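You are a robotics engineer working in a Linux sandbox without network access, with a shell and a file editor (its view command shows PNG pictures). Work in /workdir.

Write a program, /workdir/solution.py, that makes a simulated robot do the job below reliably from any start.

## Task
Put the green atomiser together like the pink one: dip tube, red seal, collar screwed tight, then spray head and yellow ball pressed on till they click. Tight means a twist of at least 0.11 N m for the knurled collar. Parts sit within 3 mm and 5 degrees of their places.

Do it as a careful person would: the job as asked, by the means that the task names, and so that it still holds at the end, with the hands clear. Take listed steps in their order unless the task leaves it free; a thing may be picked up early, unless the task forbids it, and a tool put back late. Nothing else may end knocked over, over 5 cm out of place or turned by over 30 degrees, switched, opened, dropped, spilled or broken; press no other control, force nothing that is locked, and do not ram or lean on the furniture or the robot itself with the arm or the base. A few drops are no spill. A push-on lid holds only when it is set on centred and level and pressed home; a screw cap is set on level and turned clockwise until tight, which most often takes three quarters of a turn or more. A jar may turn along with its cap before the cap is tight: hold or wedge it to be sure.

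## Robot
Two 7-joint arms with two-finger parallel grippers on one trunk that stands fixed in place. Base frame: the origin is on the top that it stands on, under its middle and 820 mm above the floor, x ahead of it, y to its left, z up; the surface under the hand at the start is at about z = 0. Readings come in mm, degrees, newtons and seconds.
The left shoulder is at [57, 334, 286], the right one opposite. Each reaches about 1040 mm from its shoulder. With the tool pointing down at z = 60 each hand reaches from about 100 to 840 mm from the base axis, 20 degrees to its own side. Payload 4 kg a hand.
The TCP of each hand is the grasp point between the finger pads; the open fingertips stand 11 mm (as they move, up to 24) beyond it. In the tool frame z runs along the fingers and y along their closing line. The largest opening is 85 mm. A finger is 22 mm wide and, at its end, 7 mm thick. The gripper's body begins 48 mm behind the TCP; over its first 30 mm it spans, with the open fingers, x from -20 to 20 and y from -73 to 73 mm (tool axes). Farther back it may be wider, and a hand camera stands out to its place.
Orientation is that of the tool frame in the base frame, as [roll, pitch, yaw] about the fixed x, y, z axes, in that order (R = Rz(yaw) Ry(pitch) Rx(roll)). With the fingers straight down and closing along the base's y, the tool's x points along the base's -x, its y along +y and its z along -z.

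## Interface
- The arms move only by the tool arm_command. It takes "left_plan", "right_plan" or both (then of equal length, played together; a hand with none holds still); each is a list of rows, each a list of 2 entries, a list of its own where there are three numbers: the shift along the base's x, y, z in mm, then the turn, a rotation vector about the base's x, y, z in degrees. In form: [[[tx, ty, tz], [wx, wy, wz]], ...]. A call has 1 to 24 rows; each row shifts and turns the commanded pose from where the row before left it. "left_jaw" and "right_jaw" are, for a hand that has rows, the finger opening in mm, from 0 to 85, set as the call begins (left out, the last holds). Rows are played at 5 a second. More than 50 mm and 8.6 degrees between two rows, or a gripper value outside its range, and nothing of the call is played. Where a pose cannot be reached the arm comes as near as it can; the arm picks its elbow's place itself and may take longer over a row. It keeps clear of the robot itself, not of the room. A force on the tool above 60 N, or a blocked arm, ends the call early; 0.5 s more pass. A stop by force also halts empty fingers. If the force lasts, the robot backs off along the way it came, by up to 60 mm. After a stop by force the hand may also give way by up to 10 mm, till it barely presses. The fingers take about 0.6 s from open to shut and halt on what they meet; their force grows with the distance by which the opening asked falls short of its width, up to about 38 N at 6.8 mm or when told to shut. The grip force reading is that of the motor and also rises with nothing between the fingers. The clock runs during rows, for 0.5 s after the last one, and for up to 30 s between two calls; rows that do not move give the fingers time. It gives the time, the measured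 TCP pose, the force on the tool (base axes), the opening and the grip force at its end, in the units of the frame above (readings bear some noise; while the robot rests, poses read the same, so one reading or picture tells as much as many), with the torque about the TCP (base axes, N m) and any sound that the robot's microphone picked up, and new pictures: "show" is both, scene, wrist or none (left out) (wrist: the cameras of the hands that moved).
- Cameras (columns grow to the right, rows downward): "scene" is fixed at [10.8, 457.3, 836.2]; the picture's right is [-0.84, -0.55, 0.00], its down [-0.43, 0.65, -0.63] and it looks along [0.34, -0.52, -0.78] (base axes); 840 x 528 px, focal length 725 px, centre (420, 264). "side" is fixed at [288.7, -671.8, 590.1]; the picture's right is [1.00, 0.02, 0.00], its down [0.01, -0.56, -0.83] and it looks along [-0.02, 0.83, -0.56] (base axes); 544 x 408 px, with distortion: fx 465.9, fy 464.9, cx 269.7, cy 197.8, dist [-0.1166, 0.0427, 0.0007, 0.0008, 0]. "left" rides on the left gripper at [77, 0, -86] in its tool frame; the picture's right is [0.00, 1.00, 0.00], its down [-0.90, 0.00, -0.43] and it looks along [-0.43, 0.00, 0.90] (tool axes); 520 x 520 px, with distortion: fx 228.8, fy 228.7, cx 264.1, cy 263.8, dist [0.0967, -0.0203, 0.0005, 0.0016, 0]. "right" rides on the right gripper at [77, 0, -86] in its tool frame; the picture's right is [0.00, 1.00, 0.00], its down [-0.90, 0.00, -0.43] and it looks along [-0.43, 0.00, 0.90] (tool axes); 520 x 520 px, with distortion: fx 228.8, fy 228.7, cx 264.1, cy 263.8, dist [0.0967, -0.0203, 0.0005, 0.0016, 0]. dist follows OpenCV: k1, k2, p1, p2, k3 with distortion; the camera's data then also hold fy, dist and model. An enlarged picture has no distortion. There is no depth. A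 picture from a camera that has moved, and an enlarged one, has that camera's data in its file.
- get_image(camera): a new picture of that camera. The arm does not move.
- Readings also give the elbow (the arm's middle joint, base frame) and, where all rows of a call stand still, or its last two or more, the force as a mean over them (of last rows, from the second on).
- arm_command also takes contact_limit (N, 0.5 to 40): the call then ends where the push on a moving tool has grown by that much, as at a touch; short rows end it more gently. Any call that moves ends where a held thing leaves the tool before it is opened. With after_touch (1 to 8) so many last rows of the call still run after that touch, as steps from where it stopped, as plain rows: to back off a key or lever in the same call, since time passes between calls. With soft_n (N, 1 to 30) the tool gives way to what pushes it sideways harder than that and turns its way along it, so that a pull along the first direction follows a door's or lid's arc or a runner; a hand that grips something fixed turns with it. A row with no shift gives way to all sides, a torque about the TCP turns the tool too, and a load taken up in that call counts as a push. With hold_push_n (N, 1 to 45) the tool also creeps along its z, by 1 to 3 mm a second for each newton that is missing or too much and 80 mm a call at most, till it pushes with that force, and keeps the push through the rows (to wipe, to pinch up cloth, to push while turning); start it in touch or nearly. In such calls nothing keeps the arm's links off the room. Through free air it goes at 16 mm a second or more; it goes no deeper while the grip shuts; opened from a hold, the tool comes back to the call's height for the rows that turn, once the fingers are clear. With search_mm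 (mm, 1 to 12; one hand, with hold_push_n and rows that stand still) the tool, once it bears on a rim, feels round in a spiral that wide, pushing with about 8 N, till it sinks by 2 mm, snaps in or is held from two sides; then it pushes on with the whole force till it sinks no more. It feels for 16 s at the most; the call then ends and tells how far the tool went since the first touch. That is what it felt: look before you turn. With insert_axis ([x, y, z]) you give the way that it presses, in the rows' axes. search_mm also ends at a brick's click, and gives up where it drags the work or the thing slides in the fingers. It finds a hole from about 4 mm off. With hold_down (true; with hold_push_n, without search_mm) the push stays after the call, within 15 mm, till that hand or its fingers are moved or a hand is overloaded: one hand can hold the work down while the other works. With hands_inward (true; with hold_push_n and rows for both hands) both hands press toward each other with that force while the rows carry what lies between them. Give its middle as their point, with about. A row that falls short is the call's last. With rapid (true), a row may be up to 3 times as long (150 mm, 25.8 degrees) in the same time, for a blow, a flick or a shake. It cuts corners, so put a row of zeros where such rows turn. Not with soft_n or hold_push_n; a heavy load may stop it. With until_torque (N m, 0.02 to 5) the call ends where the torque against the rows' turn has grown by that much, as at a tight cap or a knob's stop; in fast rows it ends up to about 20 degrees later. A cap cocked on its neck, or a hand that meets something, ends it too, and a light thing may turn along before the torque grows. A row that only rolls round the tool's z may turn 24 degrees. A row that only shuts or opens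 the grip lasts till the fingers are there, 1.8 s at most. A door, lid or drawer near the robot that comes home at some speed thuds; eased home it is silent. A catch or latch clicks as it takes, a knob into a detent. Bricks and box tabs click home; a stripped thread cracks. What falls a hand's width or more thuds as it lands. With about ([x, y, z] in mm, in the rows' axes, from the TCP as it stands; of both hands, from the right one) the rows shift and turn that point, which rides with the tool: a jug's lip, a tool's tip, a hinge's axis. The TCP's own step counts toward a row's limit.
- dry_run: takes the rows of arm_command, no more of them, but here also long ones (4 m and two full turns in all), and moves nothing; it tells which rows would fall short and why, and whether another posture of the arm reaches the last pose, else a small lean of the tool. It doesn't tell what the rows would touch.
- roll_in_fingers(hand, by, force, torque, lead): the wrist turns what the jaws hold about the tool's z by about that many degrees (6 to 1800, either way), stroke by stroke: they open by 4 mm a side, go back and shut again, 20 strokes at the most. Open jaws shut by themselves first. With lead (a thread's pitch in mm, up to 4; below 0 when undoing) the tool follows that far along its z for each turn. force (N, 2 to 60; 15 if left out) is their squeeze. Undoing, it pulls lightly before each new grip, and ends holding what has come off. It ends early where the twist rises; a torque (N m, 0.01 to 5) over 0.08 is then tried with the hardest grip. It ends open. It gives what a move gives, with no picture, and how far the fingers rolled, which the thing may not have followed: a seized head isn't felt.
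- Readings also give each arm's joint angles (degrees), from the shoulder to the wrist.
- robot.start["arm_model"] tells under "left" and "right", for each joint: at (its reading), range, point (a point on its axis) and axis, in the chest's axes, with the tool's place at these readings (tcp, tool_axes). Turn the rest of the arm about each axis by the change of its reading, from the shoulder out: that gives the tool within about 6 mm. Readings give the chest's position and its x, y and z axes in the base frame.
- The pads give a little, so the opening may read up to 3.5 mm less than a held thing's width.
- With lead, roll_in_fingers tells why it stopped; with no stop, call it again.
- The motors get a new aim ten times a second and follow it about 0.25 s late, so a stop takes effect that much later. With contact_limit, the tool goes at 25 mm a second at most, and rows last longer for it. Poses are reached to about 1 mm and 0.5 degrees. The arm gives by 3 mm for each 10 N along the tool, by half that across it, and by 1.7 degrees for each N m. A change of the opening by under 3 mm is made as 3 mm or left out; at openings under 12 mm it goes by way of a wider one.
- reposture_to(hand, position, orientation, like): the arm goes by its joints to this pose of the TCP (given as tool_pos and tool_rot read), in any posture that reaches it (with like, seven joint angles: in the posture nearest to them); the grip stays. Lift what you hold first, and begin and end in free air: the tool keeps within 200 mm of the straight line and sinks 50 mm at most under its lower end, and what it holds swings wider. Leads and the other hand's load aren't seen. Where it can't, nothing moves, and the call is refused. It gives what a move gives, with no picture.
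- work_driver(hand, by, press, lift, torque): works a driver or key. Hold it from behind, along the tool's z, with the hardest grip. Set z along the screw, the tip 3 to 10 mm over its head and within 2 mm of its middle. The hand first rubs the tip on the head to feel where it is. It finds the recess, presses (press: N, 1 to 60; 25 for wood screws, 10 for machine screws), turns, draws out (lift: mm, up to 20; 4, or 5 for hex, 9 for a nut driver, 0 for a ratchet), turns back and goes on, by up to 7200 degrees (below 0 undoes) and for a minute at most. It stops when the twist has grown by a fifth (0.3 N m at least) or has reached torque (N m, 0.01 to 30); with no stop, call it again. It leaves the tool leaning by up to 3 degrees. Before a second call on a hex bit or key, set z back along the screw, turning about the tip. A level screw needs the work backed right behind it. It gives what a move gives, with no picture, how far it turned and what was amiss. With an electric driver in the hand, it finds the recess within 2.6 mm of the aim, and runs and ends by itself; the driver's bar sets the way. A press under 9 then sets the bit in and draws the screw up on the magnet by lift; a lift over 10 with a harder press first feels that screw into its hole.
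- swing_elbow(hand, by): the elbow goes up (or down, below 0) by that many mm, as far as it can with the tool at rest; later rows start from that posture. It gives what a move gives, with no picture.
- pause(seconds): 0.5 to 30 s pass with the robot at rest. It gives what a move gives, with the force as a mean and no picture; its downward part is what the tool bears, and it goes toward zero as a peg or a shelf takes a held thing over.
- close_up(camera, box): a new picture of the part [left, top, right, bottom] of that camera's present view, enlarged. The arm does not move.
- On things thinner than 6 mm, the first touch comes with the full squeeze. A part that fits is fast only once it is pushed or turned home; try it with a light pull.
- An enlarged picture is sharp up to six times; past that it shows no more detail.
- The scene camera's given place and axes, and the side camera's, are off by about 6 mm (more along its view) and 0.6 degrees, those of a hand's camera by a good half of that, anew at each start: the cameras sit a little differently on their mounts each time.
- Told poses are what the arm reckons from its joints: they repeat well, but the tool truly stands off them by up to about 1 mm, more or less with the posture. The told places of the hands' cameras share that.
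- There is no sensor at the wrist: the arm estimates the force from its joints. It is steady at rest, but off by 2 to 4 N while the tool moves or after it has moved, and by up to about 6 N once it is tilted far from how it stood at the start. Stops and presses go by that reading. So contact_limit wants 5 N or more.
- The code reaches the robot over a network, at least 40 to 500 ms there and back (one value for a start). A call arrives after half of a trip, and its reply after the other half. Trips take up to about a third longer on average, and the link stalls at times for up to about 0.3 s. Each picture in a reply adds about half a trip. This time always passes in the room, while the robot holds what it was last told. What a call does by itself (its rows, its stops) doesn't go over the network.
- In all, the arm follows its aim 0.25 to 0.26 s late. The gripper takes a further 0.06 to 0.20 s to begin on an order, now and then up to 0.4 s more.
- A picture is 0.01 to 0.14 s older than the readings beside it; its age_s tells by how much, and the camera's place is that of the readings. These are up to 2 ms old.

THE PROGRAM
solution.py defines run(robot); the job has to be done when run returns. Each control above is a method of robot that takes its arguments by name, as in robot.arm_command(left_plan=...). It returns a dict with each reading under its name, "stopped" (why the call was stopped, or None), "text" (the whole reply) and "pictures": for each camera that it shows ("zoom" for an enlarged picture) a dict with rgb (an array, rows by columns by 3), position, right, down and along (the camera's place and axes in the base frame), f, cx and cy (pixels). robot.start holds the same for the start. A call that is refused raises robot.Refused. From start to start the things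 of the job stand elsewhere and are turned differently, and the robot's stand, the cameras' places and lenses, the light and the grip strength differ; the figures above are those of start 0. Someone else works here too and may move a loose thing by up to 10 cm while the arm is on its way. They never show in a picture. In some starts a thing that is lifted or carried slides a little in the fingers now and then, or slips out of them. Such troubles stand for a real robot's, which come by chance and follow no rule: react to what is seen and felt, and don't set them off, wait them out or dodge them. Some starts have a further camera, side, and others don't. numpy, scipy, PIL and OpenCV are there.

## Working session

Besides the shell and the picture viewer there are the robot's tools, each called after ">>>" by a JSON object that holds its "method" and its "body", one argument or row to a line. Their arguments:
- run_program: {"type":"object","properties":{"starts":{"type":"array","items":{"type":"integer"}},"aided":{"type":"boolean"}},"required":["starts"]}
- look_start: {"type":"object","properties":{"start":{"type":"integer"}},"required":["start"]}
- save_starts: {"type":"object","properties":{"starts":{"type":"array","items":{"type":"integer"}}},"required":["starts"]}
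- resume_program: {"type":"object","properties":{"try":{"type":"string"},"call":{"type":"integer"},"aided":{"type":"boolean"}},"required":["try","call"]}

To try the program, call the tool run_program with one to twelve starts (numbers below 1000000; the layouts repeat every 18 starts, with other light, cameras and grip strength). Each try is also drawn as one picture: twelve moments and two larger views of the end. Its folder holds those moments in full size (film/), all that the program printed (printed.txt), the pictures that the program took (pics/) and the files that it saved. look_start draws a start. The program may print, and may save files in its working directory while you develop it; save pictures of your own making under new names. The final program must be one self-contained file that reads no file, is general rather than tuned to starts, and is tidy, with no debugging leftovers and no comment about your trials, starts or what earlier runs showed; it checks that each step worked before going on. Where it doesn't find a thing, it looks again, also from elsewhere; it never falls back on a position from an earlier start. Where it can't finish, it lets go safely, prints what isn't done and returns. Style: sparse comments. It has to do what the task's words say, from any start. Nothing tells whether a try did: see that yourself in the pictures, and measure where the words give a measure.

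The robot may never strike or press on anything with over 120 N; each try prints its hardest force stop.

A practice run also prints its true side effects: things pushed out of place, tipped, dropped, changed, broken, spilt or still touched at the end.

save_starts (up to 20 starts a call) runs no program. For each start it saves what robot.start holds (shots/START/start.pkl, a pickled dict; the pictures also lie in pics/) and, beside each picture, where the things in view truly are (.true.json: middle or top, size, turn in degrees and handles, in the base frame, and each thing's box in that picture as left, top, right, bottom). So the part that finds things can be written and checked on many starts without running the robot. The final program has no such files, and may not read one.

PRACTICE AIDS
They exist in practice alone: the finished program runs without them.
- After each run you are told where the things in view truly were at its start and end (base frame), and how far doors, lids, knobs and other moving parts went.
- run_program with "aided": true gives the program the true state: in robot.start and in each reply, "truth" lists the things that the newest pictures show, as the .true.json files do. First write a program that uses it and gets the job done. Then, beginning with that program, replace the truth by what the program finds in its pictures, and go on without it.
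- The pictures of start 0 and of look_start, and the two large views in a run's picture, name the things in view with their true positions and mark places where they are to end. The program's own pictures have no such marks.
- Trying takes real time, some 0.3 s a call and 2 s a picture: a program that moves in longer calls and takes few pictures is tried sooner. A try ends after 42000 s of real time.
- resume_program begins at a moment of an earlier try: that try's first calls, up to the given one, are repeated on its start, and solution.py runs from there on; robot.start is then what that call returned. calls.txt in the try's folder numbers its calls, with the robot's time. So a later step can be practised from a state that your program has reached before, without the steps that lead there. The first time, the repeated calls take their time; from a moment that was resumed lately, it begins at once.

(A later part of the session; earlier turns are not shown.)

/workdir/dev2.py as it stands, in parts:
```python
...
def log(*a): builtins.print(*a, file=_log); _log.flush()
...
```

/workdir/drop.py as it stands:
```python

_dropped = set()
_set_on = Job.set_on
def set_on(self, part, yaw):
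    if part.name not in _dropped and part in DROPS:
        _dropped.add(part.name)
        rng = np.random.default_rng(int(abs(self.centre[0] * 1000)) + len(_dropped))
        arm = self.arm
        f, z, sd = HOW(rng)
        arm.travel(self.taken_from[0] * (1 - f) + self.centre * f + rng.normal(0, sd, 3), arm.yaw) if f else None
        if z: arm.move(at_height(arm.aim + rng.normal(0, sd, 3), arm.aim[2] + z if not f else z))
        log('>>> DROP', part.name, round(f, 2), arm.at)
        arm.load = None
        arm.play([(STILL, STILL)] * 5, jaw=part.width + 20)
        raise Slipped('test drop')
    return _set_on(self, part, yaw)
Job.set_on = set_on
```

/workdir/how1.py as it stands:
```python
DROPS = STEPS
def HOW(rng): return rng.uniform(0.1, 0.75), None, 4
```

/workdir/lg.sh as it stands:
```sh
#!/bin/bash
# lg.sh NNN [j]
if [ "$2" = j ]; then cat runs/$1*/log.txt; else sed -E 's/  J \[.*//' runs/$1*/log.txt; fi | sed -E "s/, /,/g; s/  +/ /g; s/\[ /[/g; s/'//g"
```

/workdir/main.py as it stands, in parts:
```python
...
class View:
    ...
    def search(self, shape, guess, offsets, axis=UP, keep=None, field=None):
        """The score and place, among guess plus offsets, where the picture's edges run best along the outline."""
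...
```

>>> {"method": "run_program", "body": {
  "starts": [0,4],
  "aided": true
}}

```text
start 0: the program ran to its end; ended at 225 s after 108 calls; force stops 0; side effects: none; picture: runs/027_start0/film.png
truly, at the start (base frame, mm): dip tube middle [385.0, 125.0, 56.0], turned -98.0 degrees; neck seal middle [370.0, 203.0, 26.0], turned -98.0 degrees; knurled collar middle [282.0, 189.0, 21.0], turned -98.0 degrees; spray head middle [279.0, -168.0, 26.0], turned -98.0 degrees; squeeze ball middle [226.0, -235.0, 36.0], turned -98.0 degrees; roller heater lid middle [574.0, 302.0, 102.0], turned to -0.0 degrees (shut 0.0, open 95.0); nail lamp button middle [530.0, -186.0, 109.0], slid to -0.0 (shut 0.0, open 3.0); toothbrush charger plug middle [632.0, -275.0, 260.0], turned -98.0 degrees; nail lamp plug middle [658.0, -77.0, 260.0], turned -98.0 degrees; roller heater plug middle [714.0, 349.0, 260.0], turned -98.0 degrees; wax warmer plug middle [684.0, 121.0, 260.0], turned -98.0 degrees; ring box middle [562.0, -287.0, 497.0], turned -96.0 degrees; roller heater switch middle [495.0, 237.0, 28.0], turned to -0.0 degrees (shut 0.0, open 50.0); hair dryer switch middle [410.0, 372.0, 48.0], turned to -0.0 degrees (shut 0.0, open 50.0); finished pink atomiser middle [330.0, -246.0, 92.0], turned -98.0 degrees; nail lamp middle [517.0, -129.0, 53.0], turned -98.0 degrees
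truly, at the end (base frame, mm): dip tube middle [409.0, 59.0, 21.0], turned -60.0 degrees; neck seal middle [370.0, 203.0, 26.0], turned -98.0 degrees; knurled collar middle [282.0, 189.0, 21.0], turned -98.0 degrees; spray head middle [279.0, -168.0, 26.0], turned -98.0 degrees; squeeze ball middle [226.0, -235.0, 36.0], turned -98.0 degrees; lavender oil bottle pump middle [317.0, -602.0, 157.0], slid to -0.0 (shut 0.0, open 14.0); oil diffuser lid middle [459.0, -606.0, 108.0], turned to -0.0 degrees (shut 0.0, open 100.0); lavender oil bottle middle [323.0, -603.0, 67.0], turned -98.0 degrees; diffuser button middle [388.0, -596.0, 21.0], slid to -0.0 (shut 0.0, open 3.0); curling wand switch middle [229.0, -404.0, 44.0], turned to -0.0 degrees (shut 0.0, open 50.0); hot roller middle [425.0, 428.0, 30.0], turned 82.0 degrees; curling wand middle [221.0, -504.0, 18.0], turned -98.0 degrees; oil diffuser middle [456.0, -605.0, 45.0], turned -98.0 degrees; rechargeable cell middle [333.0, -419.0, 8.0], turned -78.0 degrees; hair dryer switch middle [410.0, 372.0, 48.0], turned to -0.0 degrees (shut 0.0, open 50.0); sprung minus contact middle [455.0, -444.0, 24.0], slid to -0.0 (shut 0.0, open 4.0)
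truly, parts that move: roller heater lid turns from 0 (shut) to 95 (open) degrees: -0 at the start, -0 to -0 on the way, -0 at the end; nail lamp button slides from 0 (shut) to 3 (open) mm: -0 at the start, -0 to -0 on the way, -0 at the end; roller heater switch turns from 0 (shut) to 50 (open) degrees: -0 at the start, -0 to -0 on the way, -0 at the end; hair dryer switch turns from 0 (shut) to 50 (open) degrees: -0 at the start, -0 to -0 on the way, -0 at the end; ring box lid turns from 0 (shut) to 115 (open) degrees: -0 at the start, -0 to -0 on the way, -0 at the end; cleaner start button slides from 0 (shut) to 3 (open) mm: -0 at the start, -0 to -0 on the way, -0 at the end; ultrasonic cleaner lid turns from 0 (shut) to 100 (open) degrees: -0 at the start, -0 to -0 on the way, -0 at the end; lavender oil bottle pump slides from 0 (shut) to 14 (open) mm: -0 at the start, -0 to -0 on the way, -0 at the end
Starting over: test drop.
Stopped: the dip tube was not found. Not done: dip tube, seal, collar, spray head, ball.

start 4: the program ran to its end; ended at 513 s after 283 calls; force stops 0; side effects: none; picture: runs/027_start4/film.png
truly, at the start (base frame, mm): dip tube middle [325.0, 194.0, 56.0], turned -83.0 degrees; neck seal middle [291.0, 266.0, 26.0], turned -83.0 degrees; knurled collar middle [209.0, 230.0, 21.0], turned -83.0 degrees; spray head middle [297.0, -116.0, 26.0], turned -83.0 degrees; squeeze ball middle [263.0, -195.0, 36.0], turned -83.0 degrees; toothbrush charger plug middle [666.0, -130.0, 260.0], turned -83.0 degrees; nail lamp button middle [545.0, -70.0, 109.0], slid to -0.0 (shut 0.0, open 3.0); nail lamp plug middle [641.0, 68.0, 260.0], turned -83.0 degrees; nail lamp middle [518.0, -18.0, 53.0], turned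 -83.0 degrees; finished pink atomiser middle [367.0, -178.0, 92.0], turned -83.0 degrees; toothbrush charger cord middle [649.0, -119.0, 85.0]; battery charger plug middle [685.0, -284.0, 260.0], turned -83.0 degrees; wax warmer plug middle [616.0, 266.0, 260.0], turned -83.0 degrees; green atomiser bottle middle [298.0, -31.0, 49.0], turned -83.0 degrees; curling wand cord middle [561.0, -241.0, 49.0]; nail lamp cord middle [626.0, 74.0, 81.0]
truly, at the end (base frame, mm): dip tube middle [337.0, 143.0, 19.0], turned -46.0 degrees; neck seal middle [285.0, 269.0, 26.0], turned -82.0 degrees; knurled collar middle [205.0, 233.0, 21.0], turned -82.0 degrees; spray head middle [297.0, -113.0, 26.0], turned -82.0 degrees; squeeze ball middle [263.0, -191.0, 36.0], turned -82.0 degrees; lavender oil bottle pump middle [445.0, -526.0, 157.0], slid to -0.0 (shut 0.0, open 14.0); ultrasonic cleaner lid middle [414.0, 654.0, 99.0], turned to -0.0 degrees (shut 0.0, open 100.0); lavender oil bottle middle [451.0, -525.0, 67.0], turned -83.0 degrees; hot roller middle [287.0, 497.0, 30.0], turned 97.0 degrees; hair dryer switch middle [287.0, 440.0, 48.0], turned to -0.0 degrees (shut 0.0, open 50.0); roller heater lid middle [463.0, 413.0, 102.0], turned to -0.0 degrees (shut 0.0, open 95.0); cleaner start button middle [349.0, 596.0, 25.0], slid to -0.0 (shut 0.0, open 3.0); hair dryer cord middle [493.0, 565.0, 56.0]; ultrasonic cleaner middle [410.0, 654.0, 48.0], turned -83.0 degrees; hair dryer middle [274.0, 405.0, 36.0], turned -83.0 degrees; curling wand middle [326.0, -455.0, 18.0], turned -83.0 degrees
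truly, parts that move: nail lamp button slides from 0 (shut) to 3 (open) mm: -0 at the start, -0 to -0 on the way, -0 at the end; ultrasonic cleaner lid turns from 0 (shut) to 100 (open) degrees: -0 at the start, -0 to -0 on the way, -0 at the end; hair dryer switch turns from 0 (shut) to 50 (open) degrees: -0 at the start, -0 to -0 on the way, -0 at the end; roller heater lid turns from 0 (shut) to 95 (open) degrees: -0 at the start, -0 to -0 on the way, -0 at the end; cleaner start button slides from 0 (shut) to 3 (open) mm: -0 at the start, -0 to -0 on the way, -0 at the end; lavender oil bottle pump slides from 0 (shut) to 14 (open) mm: -0 at the start, -0 to -0 on the way, -0 at the end; wax heat dial turns from 0 (shut) to 140 (open) degrees: 0 at the start, 0 to 0 on the way, 0 at the end; curling wand switch turns from 0 (shut) to 50 (open) degrees: -0 at the start, -0 to -0 on the way, -0 at the end
Starting over: test drop.
Starting over: the fingers met something beside the dip tube.
Starting over: the fingers met something beside the dip tube.
Starting over: the fingers met something beside the dip tube.
Starting over: the fingers met something beside the dip tube.
Starting over: the fingers met something beside the dip tube.
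Starting over: the fingers met something beside the dip tube.
Starting over: the fingers met something beside the dip tube.
Starting over: the fingers met something beside the dip tube.
Starting over: the fingers met something beside the dip tube.
Starting over: the fingers met something beside the dip tube.
Starting over: the fingers met something beside the dip tube.
Stopped: too many tries. Not done: dip tube, seal, collar, spray head, ball.
```

```bash
cd /workdir && F='s/; k seal.*//; s/ tool \[[^]]*\]//'; ./lg.sh 027_start0 | awk '/DROP/{f=1} f' | sed -E "$F" | grep -E "spot|LYING|DROP" | cut -c1-160 | head -24; ./lg.sh 027_start0 | grep "^ T" | tail -1 | cut -c1-50; echo; ./lg.sh 027_start4 | awk '/DROP/{f=1} f' | sed -E "$F" | grep -v spot | cut -c1-140 | head -28; ./lg.sh 027_start4 | grep -E "TOUCH" | cut -c1-110; python3 - <<'EOF'
import cv2,numpy as np,re
L=open('/workdir/runs/027_start0/log.txt').read().split('DROP')[1]
n=int(re.search(r'spot v(\d+)',L).group(1))
L4=open('/workdir/runs/027_start4/log.txt').read()
m=[int(x) for x in re.findall(r'LYING v(\d+)',L4)]
ims=[cv2.imread(f'/workdir/runs/027_start0/fit{n:03d}.jpg')]+[cv2.imread(f'/workdir/runs/027_start4/fit{k:03d}.jpg') for k in (m[0],m[0]+1)]
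cv2.imwrite('/workdir/v/a.png',np.hstack([cv2.resize(i,(520,520)) for i in ims]))
EOF
```

```text
>>> DROP dip tube 0.28 [363.1 62.9 215.3]
 spot v22 (white,74,0,8) [(0.5,431,97),(0.44,374,103),(0.35,258,-21),(0.3,368,60)]
 spot v23 (white,74,0,8) [(0.37,364,-46),(0.36,370,11),(0.33,304,-173),(0.33,347,109)]
 spot v22 (pale,20,0,6) [(0.42,144,21),(0.31,136,49),(0.28,454,83),(0.26,423,371)]
 spot v23 (pale,20,0,6) [(0.3,131,-204),(0.28,142,-169),(0.27,348,-251),(0.27,420,61)]
 LYING v26 [165.69 2.82 36.46] tilt 123 b-120 sup 0.06
 LYING v29 [137.87 67.08 24.05] tilt 116 b168 sup 0.05
 LYING v32 [153.99 -223.42 24.09] tilt 129 b-106 sup 0.12
 spot v33 (white,74,0,8) [(0.61,423,87),(0.42,295,-159),(0.38,328,-161),(0.38,361,86)]
 spot v34 (white,74,0,8) [(0.46,385,77),(0.45,391,144),(0.4,290,-187),(0.38,350,-169)]
 spot v33 (pale,20,0,6) [(0.21,452,-60),(0.2,453,-113),(0.16,449,-85)]
 spot v34 (pale,20,0,6) [(0.42,178,-137),(0.27,452,-106),(0.27,451,94),(0.27,323,-269)]
 LYING v37 [182.63 -149.48 37.7 ] tilt 131 b66 sup 0.29
 LYING v40 [443.92 -126.07 6.82] tilt 68 b93 sup 0.23
 LYING v43 [453.13 95.78 34.08] tilt 142 b60 sup 0.35
 LYING v46 [312.1 -289.25 38.53] tilt 145 b-9 sup 0.37
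 T p tube [409,59,21] y-60 t117; k seal [370,203,2

>>> DROP dip tube 0.41 [309.6 101.8 214.9]
#51 73s r {jaw: 32.0} [309.6,101.9,214.8] y0 F [0,1,-2] gap 32.4 [heard: thud] 
>>> Starting over: test drop.
== pick dip tube
#52 74s r {jaw: 85.0} [329.8,150.6,270.5] y0 F [0,-1,-3] gap 84.8 
 T p tube [341,139,19] y-47 t82
#54 77s r {jaw: 85.0} [329.6,-99.6,270.4] y0 F [0,0,-1] gap 84.8 
 T p tube [341,139,19] y-47 t82
#56 79s r [316.5,165.5,214.8] y0 F [1,-2,-1] gap 84.8 
 T p tube [341,139,19] y-47 t82
 fit v18 dip tube [315.48 183.15 70. ] lean [-0. 0.] sup 0.16 zs0
#58 80s r [350.1,149.8,214.9] y0 F [2,-2,-2] gap 84.8 
 T p tube [341,139,19] y-47 t82
 fit v19 dip tube [336.1 131.38 70. ] lean [-0. 0.] sup 0.11 zs0
 T p tube [341,139,19] y-47 t82
 LYING v20 [350.38 149.59 20.29] tilt 82 b48 sup 0.86
== pick_fallen dip tube
#61 90s r {jaw: 26.0} [350.4,149.8,214.7] y-0 F [2,-2,-2] gap 26.4 
 dry 48 [6. -5. -0.] True
#63 91s r [357.5,158.5,214.3] y48 F [0,-1,-2] gap 26.4 
#64 92s r [356.9,158.9,215.0] y48 tilt-0.1,8.1 F [1,-1,-2] gap 26.4 
#65 98s r {cl: 7} [358.2,157.9,77.4] y48 tilt-0.1,8.0 F [2,-1,2] gap 26.0 
 T p tube [341,139,19] y-47 t82
 fit v21 dip tube [350.12 149.11 20.96] lean [38.2 41.9] sup 0.83 zs2.5
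#67 100s r [357.7,157.6,78.1] y48 tilt-0.1,8.1 F [2,-1,2] gap 26.0 
#68 102s r {cl: 7} [357.7,157.2,54.3] y48 tilt-0.2,8.0 F [0,-1,1] gap 26.0 TOUCH 
>>> Starting over: the fingers met something beside the dip tube.
== pick dip tube
#68 102s r {cl: 7} [357.7,157.2,54.3] y48 tilt-0.2,8.0 F [0,-1,1] gap 26.0 TOUCH 
#87 134s r {cl: 7} [357.1,157.9,54.9] y48 tilt-0.2,7.9 F [2,-4,1] gap 26.0 TOUCH 
#107 169s r {cl: 7} [356.5,157.9,54.3] y48 tilt-0.2,7.7 F [3,-3,2] gap 26.4 TOUCH 
#122 198s r {cl: 7} [355.9,161.4,86.9] y48 tilt-0.4,7.6 F [1,-2,-2] gap 26.4 TOUCH 
#129 206s r {cl: 7} [355.2,157.9,53.9] y48 tilt-0.4,7.6 F [0,-2,-2] gap 26.4 TOUCH 
#148 239s r {cl: 7} [355.3,159.5,63.1] y48 tilt-0.2,7.9 F [3,-3,0] gap 25.2 TOUCH 
#173 298s r {cl: 7} [354.9,159.2,54.1] y48 tilt-0.3,7.9 F [3,-3,-1] gap 26.0 TOUCH 
#196 336s r {cl: 7} [354.7,160.2,54.7] y48 tilt-0.3,8.1 F [2,-2,1] gap 25.6 TOUCH 
#211 367s r {cl: 7} [352.2,161.4,86.7] y49 tilt-0.5,7.6 F [-1,-1,-1] gap 26.4 TOUCH 
#215 371s r {cl: 7} [354.3,160.2,54.1] y49 tilt-0.5,7.7 F [1,-2,-2] gap 26.0 TOUCH 
#230 402s r {cl: 7} [351.2,161.6,86.8] y49 tilt-0.3,7.7 F [0,-2,0] gap 26.4 TOUCH 
#236 409s r {cl: 7} [354.4,160.5,54.3] y49 tilt-0.3,7.7 F [-1,-3,1] gap 26.0 TOUCH 
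#251 439s r {cl: 7} [352.7,160.7,83.7] y49 tilt-0.3,7.7 F [1,-2,-2] gap 26.0 TOUCH 
#255 444s r {cl: 7} [353.9,160.9,53.8] y49 tilt-0.4,7.7 F [0,-2,-1] gap 26.0 TOUCH 
#277 502s r {cl: 7} [351.7,162.3,87.1] y49 tilt-0.2,7.9 F [1,-3,-1] gap 26.4 TOUCH 
#281 507s r {cl: 7} [353.8,160.9,55.7] y49 tilt-0.2,7.8 F [2,-3,-2] gap 26.0 TOUCH 
```

View /workdir/v/a.png

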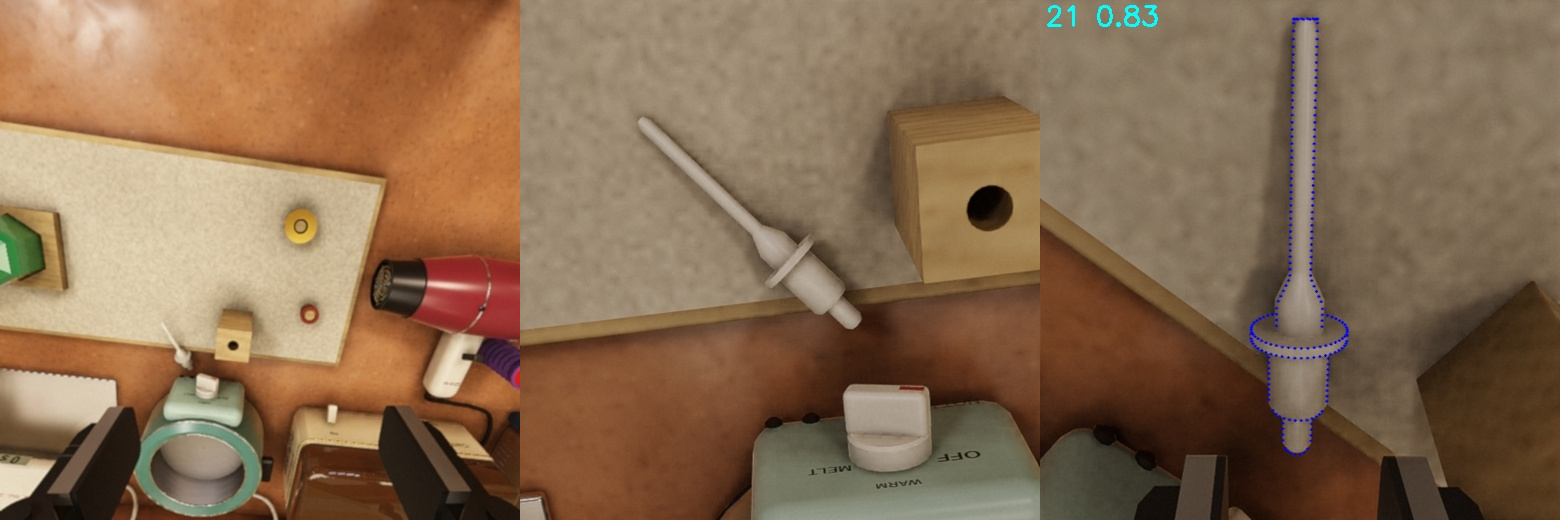

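```bash
cd /workdir && ls && wc -l main.py main_v2.py dev2.py drop.py how1.py && sed -n 1,420p main.py
```

```text
arm0.py
arm1.py
base.py
data.py
det.py
dev.py
dev2.py
drop.py
exp1.py
exp2.py
exp20.py
exp21.py
exp22.py
exp23.py
exp3.py
exp30.py
exp31.py
exp32.py
exp4.py
exp5.py
exp6.py
expc.py
explib.py
fit0.py
fk.py
how1.py
lg.sh
lg2.py
lib0.py
log.txt
main.py
main_v1.py
main_v2.py
mk.py
mountR8.npy
pics
runs
sheet.py
shots
sm.py
solution.py
start0
t1.py
t10.py
t11.py
t12.py
t13.py
t2.py
t20.py
t3.py
t4.py
t5.py
t6.py
t7.py
t8.py
t9.py
t_ly.py
t_sp.py
v
vlib.py
  992 main.py
  804 main_v2.py
   87 dev2.py
   17 drop.py
    2 how1.py
 1902 total
"""Puts the green atomiser together: dip tube, seal, collar, spray head, ball.

Parts are spotted by colour with the hand cameras and then measured by fitting their outlines.
"""
import re
from collections import namedtuple
from contextlib import suppress

import cv2
import numpy as np
from scipy.optimize import least_squares
from scipy.spatial.transform import Rotation

UP = np.array([0.0, 0.0, 1.0])
STILL = np.zeros(3)
LEVEL = np.array([1.0, 1.0, 0.0])
TABLE_Z, BOARD_Z, TRAVEL_Z = 0.0, 12.0, 215.0
LOOKOUTS = ((330, 150), (330, -100), (260, 20), (380, -30))
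MAX_PUSH = 48.0
SPLAY = 0.25  # a pressing hand gives outward by this share of its give upward
COLLAR_TORQUE = 0.2
SLANT = 40.0  # between the hand and a fallen part's axis when it is stood up
RIM, SIDE = 1, 2

Fit = namedtuple("Fit", "at axis support")
Obstacle = namedtuple("Obstacle", "at half_width top")


class Retry(Exception):
    """The step went wrong in a way that a fresh start on it can mend."""


class Slipped(Retry):
    """The held part has left the fingers."""


class Unfinished(Exception):
    """The job cannot go on."""


def turn(vector):
    return Rotation.from_rotvec(vector, degrees=True).as_matrix()


def spin_between(first, second):
    return Rotation.from_matrix(second @ first.T).as_rotvec(degrees=True)


def pointing_down(yaw):
    return turn(UP * yaw) @ np.diag([-1.0, 1.0, -1.0])


def upright_to(axis):
    cross = np.cross(UP, axis)
    sine = np.linalg.norm(cross)
    return np.eye(3) if sine < 1e-9 else turn(cross / sine * np.degrees(np.arctan2(sine, axis[2])))


def direction(tilt, bearing):
    return turn(UP * bearing) @ turn([0, tilt, 0])[:, 2]


def lean(axis):
    return np.degrees(np.arccos(np.clip(axis[2], -1, 1)))


def bearing_of(vector):
    return np.degrees(np.arctan2(vector[1], vector[0]))


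def wrapped(angle):
    return (angle + 180) % 360 - 180


def apart(a, b):
    return float(np.hypot(a[0] - b[0], a[1] - b[1]))


def at_height(point, z):
    return np.array([point[0], point[1], z], float)


def grid(span, step, first=(1, 0, 0), second=(0, 1, 0)):
    ticks = np.arange(-span, span + step / 2, step)
    return (ticks[:, None, None] * np.array(first) + ticks[None, :, None] * np.array(second)).reshape(-1, 3)


def tip_reach(gap):
    """How far the fingertips stand beyond the TCP at this opening."""
    return np.sqrt(57.1 ** 2 - (gap / 2 - 4.9) ** 2) - 32.5


def hand_spheres(gap):
    """Rows (x, y, z, radius) in the tool frame that roughly fill the hand, the two fingertips first."""
    half = gap / 2
    pairs = [(0, half + 4, 17, 7), (6, half + 4, 17, 6), (-6, half + 4, 17, 6), (0, half + 6, -5, 11),
             (0, half + 15, -40, 18), (0, 48, -78, 19)]
    return np.array([(x, side * y, z, r) for x, y, z, r in pairs for side in (1, -1)]
                    + [(0, 0, -110, 42), (-42, 0, -100, 22), (83, 0, -99, 24), (55, 0, -165, 38)])


class Shape:
    """A body of revolution: corners (radius, height, which of their edges show)."""

    def __init__(self, corners, roughness=1.0):
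        corners = np.array(corners, float)
        self.profile, self.shows, self.roughness = corners[:, :2], corners[:, 2].astype(int), roughness
        self.radius, self.top = self.profile.max(0)
        self.bottom = self.profile[:, 1].min()
        self.middle = np.average(self.profile[:, 1], weights=self.profile[:, 0] ** 2)

    def contains(self, points):
        r, z = np.hypot(points[..., 0], points[..., 1]), points[..., 2]
        inside = np.zeros(r.shape, bool)
        for (r0, z0), (r1, z1) in zip(self.profile, np.roll(self.profile, -1, 0)):
            if z0 != z1:
                inside ^= ((z0 > z) != (z1 > z)) & (r < r0 + (z - z0) * (r1 - r0) / (z1 - z0))
        return inside

    def outline(self, eye, step):
        """Points and tangents of the edges seen from eye, in the body's frame."""
        rows = []
        bearing, distance = np.arctan2(eye[1], eye[0]), np.hypot(eye[0], eye[1])
        for (r, z), (r1, z1), shows in zip(self.profile, np.roll(self.profile, -1, 0), self.shows):
            if shows & RIM:
                for a in np.linspace(0, 2 * np.pi, max(12, int(2 * np.pi * r / step)), endpoint=False):
                    rows.append((r * np.cos(a), r * np.sin(a), z, -np.sin(a), np.cos(a), 0))
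            if shows & SIDE:
                dr, dz = r1 - r, z1 - z
                cosine = (dz * r + dr * (eye[2] - z)) / (dz * distance + 1e-9)
                if abs(cosine) >= 1:
                    continue
                count = max(1, int(np.hypot(dr, dz) / step))
                for a in (bearing + np.arccos(cosine), bearing - np.arccos(cosine)):
                    c, s = np.cos(a), np.sin(a)
                    for t in (np.arange(count) + 0.5) / count:
                        rows.append(((r + t * dr) * c, (r + t * dr) * s, z + t * dz, dr * c, dr * s, dz))
        rows = np.array(rows)
        points, tangents = rows[:, :3], rows[:, 3:]
        sight = eye - points
        sight /= np.linalg.norm(sight, axis=1, keepdims=True)
        hidden = self.contains(points[:, None] + sight[:, None] * np.arange(0.6, 60, 0.5)[:, None]).any(1)
        tangents /= np.linalg.norm(tangents, axis=1, keepdims=True)
        return points[~hidden], tangents[~hidden]


class Oval(Shape):
    """An ellipsoid on a cylindrical foot."""

    def __init__(self, foot, radius, middle, half_length, roughness):
        arc = [(radius * np.cos(a), middle + half_length * np.sin(a), 0) for a in np.radians(np.linspace(-62, 90, 20))]
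        super().__init__([(0, 0, 0), (foot, 0, RIM | SIDE), (foot, arc[0][1], 0)] + arc, roughness)
        self.middle, self.halves = middle, np.array([radius, radius, half_length])

    def outline(self, eye, step):
        points, tangents = super().outline(eye, step)
        eye = (eye - UP * self.middle) / self.halves
        distance = np.linalg.norm(eye)
        first, second = upright_to(eye / distance).T[:2]
        a = np.linspace(0, 2 * np.pi, int(2 * np.pi * self.radius / step), endpoint=False)[:, None]
        circle = eye / distance ** 2 + np.sqrt(1 - distance ** -2) * (np.cos(a) * first + np.sin(a) * second)
        along = (np.cos(a) * second - np.sin(a) * first) * self.halves
        return (np.vstack([points, circle * self.halves + UP * self.middle]),
                np.vstack([tangents, along / np.linalg.norm(along, axis=1, keepdims=True)]))


PUMP = [(9.5, 0, RIM | SIDE), (9.5, 2, RIM), (6, 2, SIDE), (6, 16.5, SIDE), (5, 18, RIM), (3, 18, SIDE),
        (3, 26.3, SIDE), (2.1, 27.8, RIM), (0, 27.8, 0)]
NOZZLE, NOZZLE_Z = Shape([(0, 9, 0), (2.75, 9, SIDE), (2.75, 14, SIDE), (1.5, 17, RIM), (0, 17, 0)]), 14.0

# patches: colour, height, inner and outer radius by which it is spotted; rests: heights at which it may stand;
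# seat: its height when fitted; entry: it has found its way in once this low; width, tips: how it is gripped;
# shoulder: height and jaw opening for a push from above; crown: height and width of the top of one that snaps on;
# whole: its shape with what shows only out of its stand.
Part = namedtuple("Part", "name shape patches rests seat entry width tips shoulder crown whole fallen",
                  defaults=(0, 0, 0, None, None, None, None))
# How a part lies once fallen over, and where the fingertips go (along, above its axis) in a square and a slanted grip.
Fallen = namedtuple("Fallen", "tilts square slanted")

BOTTLE = Part("bottle", Shape([(10.5, -9, 0), (10.5, 0, RIM), (6.95, 0, RIM), (5.45, -1.5, RIM), (5.45, -9, 0)]),
              [("green", 55, 0, 28)], rests=(86,), seat=86)
TUBE = Part("dip tube", Shape([(0, 0, 0)] + PUMP), [("white", 74, 0, 8), ("pale", 20, 0, 6)], rests=(70,),
            seat=86, entry=88, width=12, tips=4, fallen=Fallen((82, 103, 130), (14, -3.5), (10.5, 1.5)),
            whole=Shape([(0, -56, 0), (2, -56, RIM | SIDE), (2, -10.5, SIDE), (4.5, -5, SIDE), (4.5, 0, 0)] + PUMP))
SEAL = Part("seal", Shape([(6.55, 0, 0), (9.8, 0, RIM | SIDE), (9.8, 4, RIM), (6.55, 4, RIM)]),
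            [("red", 27, 6, 10)], rests=(24, BOARD_Z, TABLE_Z), seat=88, entry=103.4, width=19.7, tips=-0.3,
            shoulder=(4, 14))
COLLAR = Part("collar", Shape([(6.75, 0, 0), (15.05, 0, RIM | SIDE), (15.05, 17, RIM), (6.75, 17, RIM)]),
              [("yellow", 25, 7, 15)], rests=(BOARD_Z, TABLE_Z), seat=77.2, entry=84.8, width=30, tips=3,
              fallen=Fallen((90,), (8.5, -6), (6, -2)))
HEAD = Part("spray head", Shape([(0, 0, 0), (8.97, 0, RIM | SIDE), (8.97, 17, RIM | SIDE), (6.97, 19, RIM),
                                 (3, 19, SIDE), (3, 26, SIDE), (2, 27.5, RIM), (0, 27.5, 0)]),
            [("yellow", 26, 0, 9)], rests=(BOARD_Z, TABLE_Z), seat=104, entry=112.4, width=18, tips=2,
            shoulder=(19, 10), crown=(25, 6), fallen=Fallen((90,), (-1.5, -4), (0, 4)))
BALL = Part("ball", Oval(6.9, 16.5, 28.5, 20.1, roughness=2.5), [("yellow", 40, 0, 16)], rests=(BOARD_Z, TABLE_Z),
            seat=123.4, entry=128, width=31, tips=19, shoulder=(46.5, 14), crown=(28.5, 31),
            fallen=Fallen((50, 71, 90), (28.5, -8), (24, -4)))
MODEL = Part("pink atomiser", BALL.shape, [("pink", 152, 0, 16)], rests=(BALL.seat,), seat=BALL.seat)
STEPS = (TUBE, SEAL, COLLAR, HEAD, BALL)


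def colours(rgb):
    logs = np.log(rgb.astype(np.float32) + 4)
    warm, gold = logs[..., 0] - logs[..., 1], logs[..., 1] - logs[..., 2]
    lit = rgb.max(-1) > 35
    white = (rgb.max(-1) > 70) & (np.abs(warm) < 0.22) & (np.abs(gold) < 0.36)
    board = np.median(gold[white]) if white.any() else 0
    return {"green": lit & (warm < -0.2) & (gold > 0.2),
            "pink": lit & (warm > 0.2) & (warm < 0.8) & (gold < 0.12),
            "red": lit * np.clip((warm - 0.25) / 0.35, 0, 1) * (warm > gold) * (gold > 0.1),
            "yellow": lit & (warm > 0.05) & (gold > warm + 0.33),
            "white": white,
            "pale": white * np.clip((board - gold - 0.02) / 0.06, 0, 1),
            "wood": np.clip(gold, 0, 0.45) * (warm < 0.33) * (gold < 0.8)}


def ring_mean(mask, inner, outer):
    ticks = np.arange(-int(outer), int(outer) + 1)
    radius = np.hypot(*np.meshgrid(ticks, ticks))
    kernel = ((radius >= inner) & (radius <= outer)).astype(np.float32)
    return cv2.filter2D(mask.astype(np.float32), -1, kernel / kernel.sum(), borderType=cv2.BORDER_CONSTANT)


class View:
    """An undistorted picture with the camera's corrected pose."""

    def __init__(self, picture, tool_at, tool_axes, mount):
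        self.rgb = picture["rgb"]
        self.focal = picture["f"]
        self.centre = np.array([picture["cx"], picture["cy"]]) - 0.5
        self.tool_at, self.tool_axes = tool_at, tool_axes
        self.told_eye = np.array(picture["position"], float)
        self.told_axes = Rotation.from_matrix(
            np.column_stack([picture["right"], picture["down"], picture["along"]])).as_matrix()
        self.correct(mount)
        self.prepare()

    def correct(self, mount):
        self.eye = self.told_eye + self.tool_axes @ mount[:3]
        self.axes = turn(self.tool_axes @ mount[3:]) @ self.told_axes

    def prepare(self):
        self.tones = cv2.GaussianBlur(np.sqrt(self.rgb.astype(np.float32) + 8) * 16, (0, 0), 0.8)
        gx = cv2.Sobel(self.tones, cv2.CV_32F, 1, 0) / 8
        gy = cv2.Sobel(self.tones, cv2.CV_32F, 0, 1) / 8
        xx, xy, yy = (cv2.GaussianBlur((a * b).sum(2), (0, 0), 1.2) for a, b in ((gx, gx), (gx, gy), (gy, gy)))
        self.directions = np.dstack([xx - yy, 2 * xy]) / (xx + yy + 16)[..., None]

    def field(self, blur):
        return self.directions if blur == 1 else cv2.GaussianBlur(self.directions, (0, 0), blur)

    def project(self, points):
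        local = (points - self.eye) @ self.axes
        return self.centre + self.focal * local[..., :2] / local[..., 2:]

    def in_line(self, point, z):
        """The point at height z that shows where this one does."""
        return self.eye + (point - self.eye) * (z - self.eye[2]) / (point[2] - self.eye[2])

    def chart(self, z):
        """The bench's points at this height, a millimetre apart, and the colours that show there."""
        xs, ys = np.meshgrid(np.arange(90.0, 460), np.arange(-400.0, 430))
        points = np.dstack([xs, ys, np.full_like(xs, z)])
        return points, colours(cv2.remap(self.rgb, self.project(points).astype(np.float32), None, cv2.INTER_LINEAR))

    def spot(self, colour, z, inner, outer):
        """Places on the bench that have a patch of this colour and size, with their scores."""
        points, masks = self.chart(z)
        score = ring_mean(masks[colour], inner, outer)
        if colour == "white":
            centre, block, beyond = (ring_mean(masks["wood"], *band) for band in ((0, 8), (11, 18), (26, 45)))
            score *= 8 * (block - np.maximum(centre, beyond))
        else:
            score -= ring_mean(masks[colour], 1.1 * outer + 2, 1.1 * outer + 8)
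            if inner:
                score -= 0.3 * ring_mean(masks[colour], 0, inner - 2)
        score *= 0.3 + 0.7 * ring_mean(masks["white"], outer + 15, outer + 30)
        found = []
        while len(found) < 4 and score.max() > 0.15:
            best = np.unravel_index(score.argmax(), score.shape)
            found.append((float(score[best]), points[best]))
            score[np.linalg.norm(points - points[best], axis=2) < 25] = 0
        return found

    def shows(self, colour, z, inner, outer, at):
        """How much of a ring about this place has the colour."""
        points, masks = self.chart(z)
        radius = np.linalg.norm(points - at_height(at, z), axis=2)
        return float(masks[colour][(radius > inner) & (radius < outer)].mean())

    def clearing(self):
        """The radius and middle of the widest bare stretch of the board."""
        points, masks = self.chart(BOARD_Z)
        bare = np.pad(cv2.medianBlur(masks["white"].astype(np.uint8), 5), 1)
        room = cv2.distanceTransform(bare, cv2.DIST_L2, 5)[1:-1, 1:-1]
        return float(room.max()), points.reshape(-1, 3)[room.argmax()]

    def outline(self, shape, at, axis, step, keep=None):
        frame = upright_to(axis)
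        points, tangents = shape.outline((self.eye - at) @ frame, step)
        points, tangents = points @ frame.T + at, tangents @ frame.T
        kept = slice(None) if keep is None else keep(points)
        return points[kept], tangents[kept]

    def normals(self, points, tangents):
        pixels = self.project(points)
        along = self.project(points + 0.1 * tangents) - pixels
        along /= np.linalg.norm(along, axis=-1, keepdims=True) + 1e-12
        return pixels, np.stack([-along[..., 1], along[..., 0]], -1)

    def edges(self, points, tangents, reach):
        """The strongest edge near each outline point: its pixel, normal and weight."""
        pixels, normals = self.normals(points, tangents)
        steps = np.arange(-reach - 1, reach + 1.01, 0.5)
        along = normals[:, ::-1] * [1, -1]
        tones = 0
        for shift in (-2, 0, 2):
            samples = (pixels + shift * along)[:, None] + normals[:, None] * steps[:, None]
            tones = tones + cv2.remap(self.tones, samples.astype(np.float32), None, cv2.INTER_LINEAR,
                                      borderMode=cv2.BORDER_REPLICATE) / 3
        slope = np.linalg.norm(tones[:, 2:] - tones[:, :-2], axis=2)
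        before, middle, after, steps = slope[:, :-2], slope[:, 1:-1], slope[:, 2:], steps[2:-2]
        merit = np.sqrt(middle) * np.exp(-(steps / reach) ** 2) * ((middle >= after) & (middle > before))
        best = np.arange(len(pixels)), merit.argmax(1)
        bend = np.minimum(before[best] - 2 * middle[best] + after[best], -1e-6)
        offset = steps[best[1]] + 0.25 * (before[best] - after[best]) / bend
        framed = ((pixels > 3) & (pixels < np.array(self.rgb.shape[1::-1]) - 4)).all(1)
        weight = np.clip((middle[best] - 2) / 5, 0, 1) * (merit[best] > 0) * framed
        return pixels + normals * np.where(weight > 0, offset, 0)[:, None], normals, weight

    def search(self, shape, guess, offsets, axis=UP, keep=None, field=None):
        """The score and place, among guess plus offsets, where the picture's edges run best along the outline."""
        points, tangents = self.outline(shape, guess, axis, 1.0, keep)
        normals = self.normals(points, tangents)[1]
        wanted = np.column_stack([normals[:, 0] ** 2 - normals[:, 1] ** 2, 2 * normals[:, 0] * normals[:, 1]])
        field = self.field(shape.roughness) if field is None else field
        scores = []
        for batch in np.array_split(offsets, len(offsets) // 4000 + 1):
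            samples = self.project(points + batch[:, None]).astype(np.float32)
            scores.append((cv2.remap(field, samples, None, cv2.INTER_LINEAR) * wanted).sum(2).mean(1))
        scores = np.concatenate(scores)
        return float(scores.max()), guess + offsets[scores.argmax()]

    def refine(self, shape, at, axis=UP, height=None, z_slack=0.1, lean_slack=0.1, keep=None):
        """Fits the body's pose; height and axis are expected within their slacks."""
        height = at[2] if height is None else height
        frame = upright_to(axis)
        pose = np.r_[at, 0.0, 0.0]
        for reach in np.array([6, 4, 3, 2, 2]) * shape.roughness:
            tilt = frame @ turn([pose[3], pose[4], 0])
            points, tangents = self.outline(shape, pose[:3], tilt[:, 2], 0.7, keep)
            found, normals, weight = self.edges(points, tangents, reach)
            local = (points - pose[:3]) @ tilt

            def misses(q):
                moved = local @ (frame @ turn([q[3], q[4], 0])).T + q[:3]
                return ((self.project(moved) - found) * normals).sum(1)

            for _ in range(3):
                trust = 0.3 / shape.roughness * weight / np.sqrt(1 + (misses(pose) * 4 / reach) ** 2)
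                pose = least_squares(
                    lambda q: np.r_[trust * misses(q), (q[2] - height) / z_slack, q[3:] / lean_slack,
                                    (q[:2] - at[:2]) / 10],
                    pose, method="lm", max_nfev=30).x
        support = float(np.mean((np.abs(misses(pose)) < 1.2 * shape.roughness) * weight))
        return Fit(pose[:3], (frame @ turn([pose[3], pose[4], 0]))[:, 2], support)

    def standing(self, shape, guess, span, heights):
        """Fits an upright body within span of guess, at whichever of the heights suits it."""
        at = self.search(shape, guess, grid(span, 0.25 + span / 100))[1]
        if len(heights) > 1:
            at = self.refine(shape, at, z_slack=15).at
            nearest = min(heights, key=lambda height: abs(height - at[2]))
            at = self.in_line(at, nearest) if abs(nearest - at[2]) < 6 else at
        return self.refine(shape, at)

    def leaning(self, shape, guess, offsets, tilts, axis=UP, height=None, keep=None):
        """Fits a body that may be shifted by any of the offsets and turned by about any of the tilts."""
        tries = []
        for tilt in tilts:
            score, at = self.search(shape, guess, offsets, turn(tilt) @ axis, keep)
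            tries.append((score - 0.004 * np.linalg.norm(tilt), at, turn(tilt) @ axis))
        _, at, axis = max(tries, key=lambda entry: entry[0])
        return self.refine(shape, at, axis, height, z_slack=2.5, lean_slack=2.5, keep=keep)

    def lying(self, shape, guess, span, tilts):
        """Fits a body that has fallen over, its middle within span of the guess."""
        def best(middle, tilts, bearings, offsets, field):
            tries = []
            for tilt in tilts:
                for bearing in bearings:
                    axis = direction(tilt, bearing)
                    score, at = self.search(shape, middle - axis * shape.middle, offsets, axis, field=field)
                    tries.append((score, at + axis * shape.middle, tilt, bearing))
            return max(tries, key=lambda entry: entry[0])

        coarse, fine, fits = self.field(4), self.field(2), []
        sectors = [best(guess, tilts, range(first, first + 30, 3), grid(span, 1.3), coarse)
                   for first in range(0, 360, 30)]
        for _, middle, tilt, bearing in sorted(sectors, key=lambda entry: -entry[0])[:3]:
            offsets = np.vstack([grid(4.2, 0.6) + self.in_line(middle, middle[2] + dz) - middle for dz in (-11, 0, 11)])
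            bearings = bearing + shape.roughness * np.arange(-3, 4, 1.5)
            _, middle, tilt, bearing = best(middle, tilt + np.arange(-14, 15, 7), bearings, offsets, fine)
            axis = direction(tilt, bearing)
            fits.append(self.refine(shape, middle - axis * shape.middle, axis, z_slack=15, lean_slack=8))
        return max(fits, key=lambda fit: fit.support)

    def nozzle_bearing(self, head_at):
        def score(bearing):
            return self.search(NOZZLE, head_at + UP * NOZZLE_Z, STILL[None], turn(UP * bearing)[:, 0])[0]

        rough = max(range(0, 360, 3), key=score)
        near = np.arange(rough - 5, rough + 6)
        scores = np.array([score(bearing) for bearing in near])
        return float(np.average(near, weights=np.maximum(scores - scores.max() + 0.15, 0)))


class Arm:
    def __init__(self, robot, side, state):
        self.robot, self.side, self.state = robot, side, state
```

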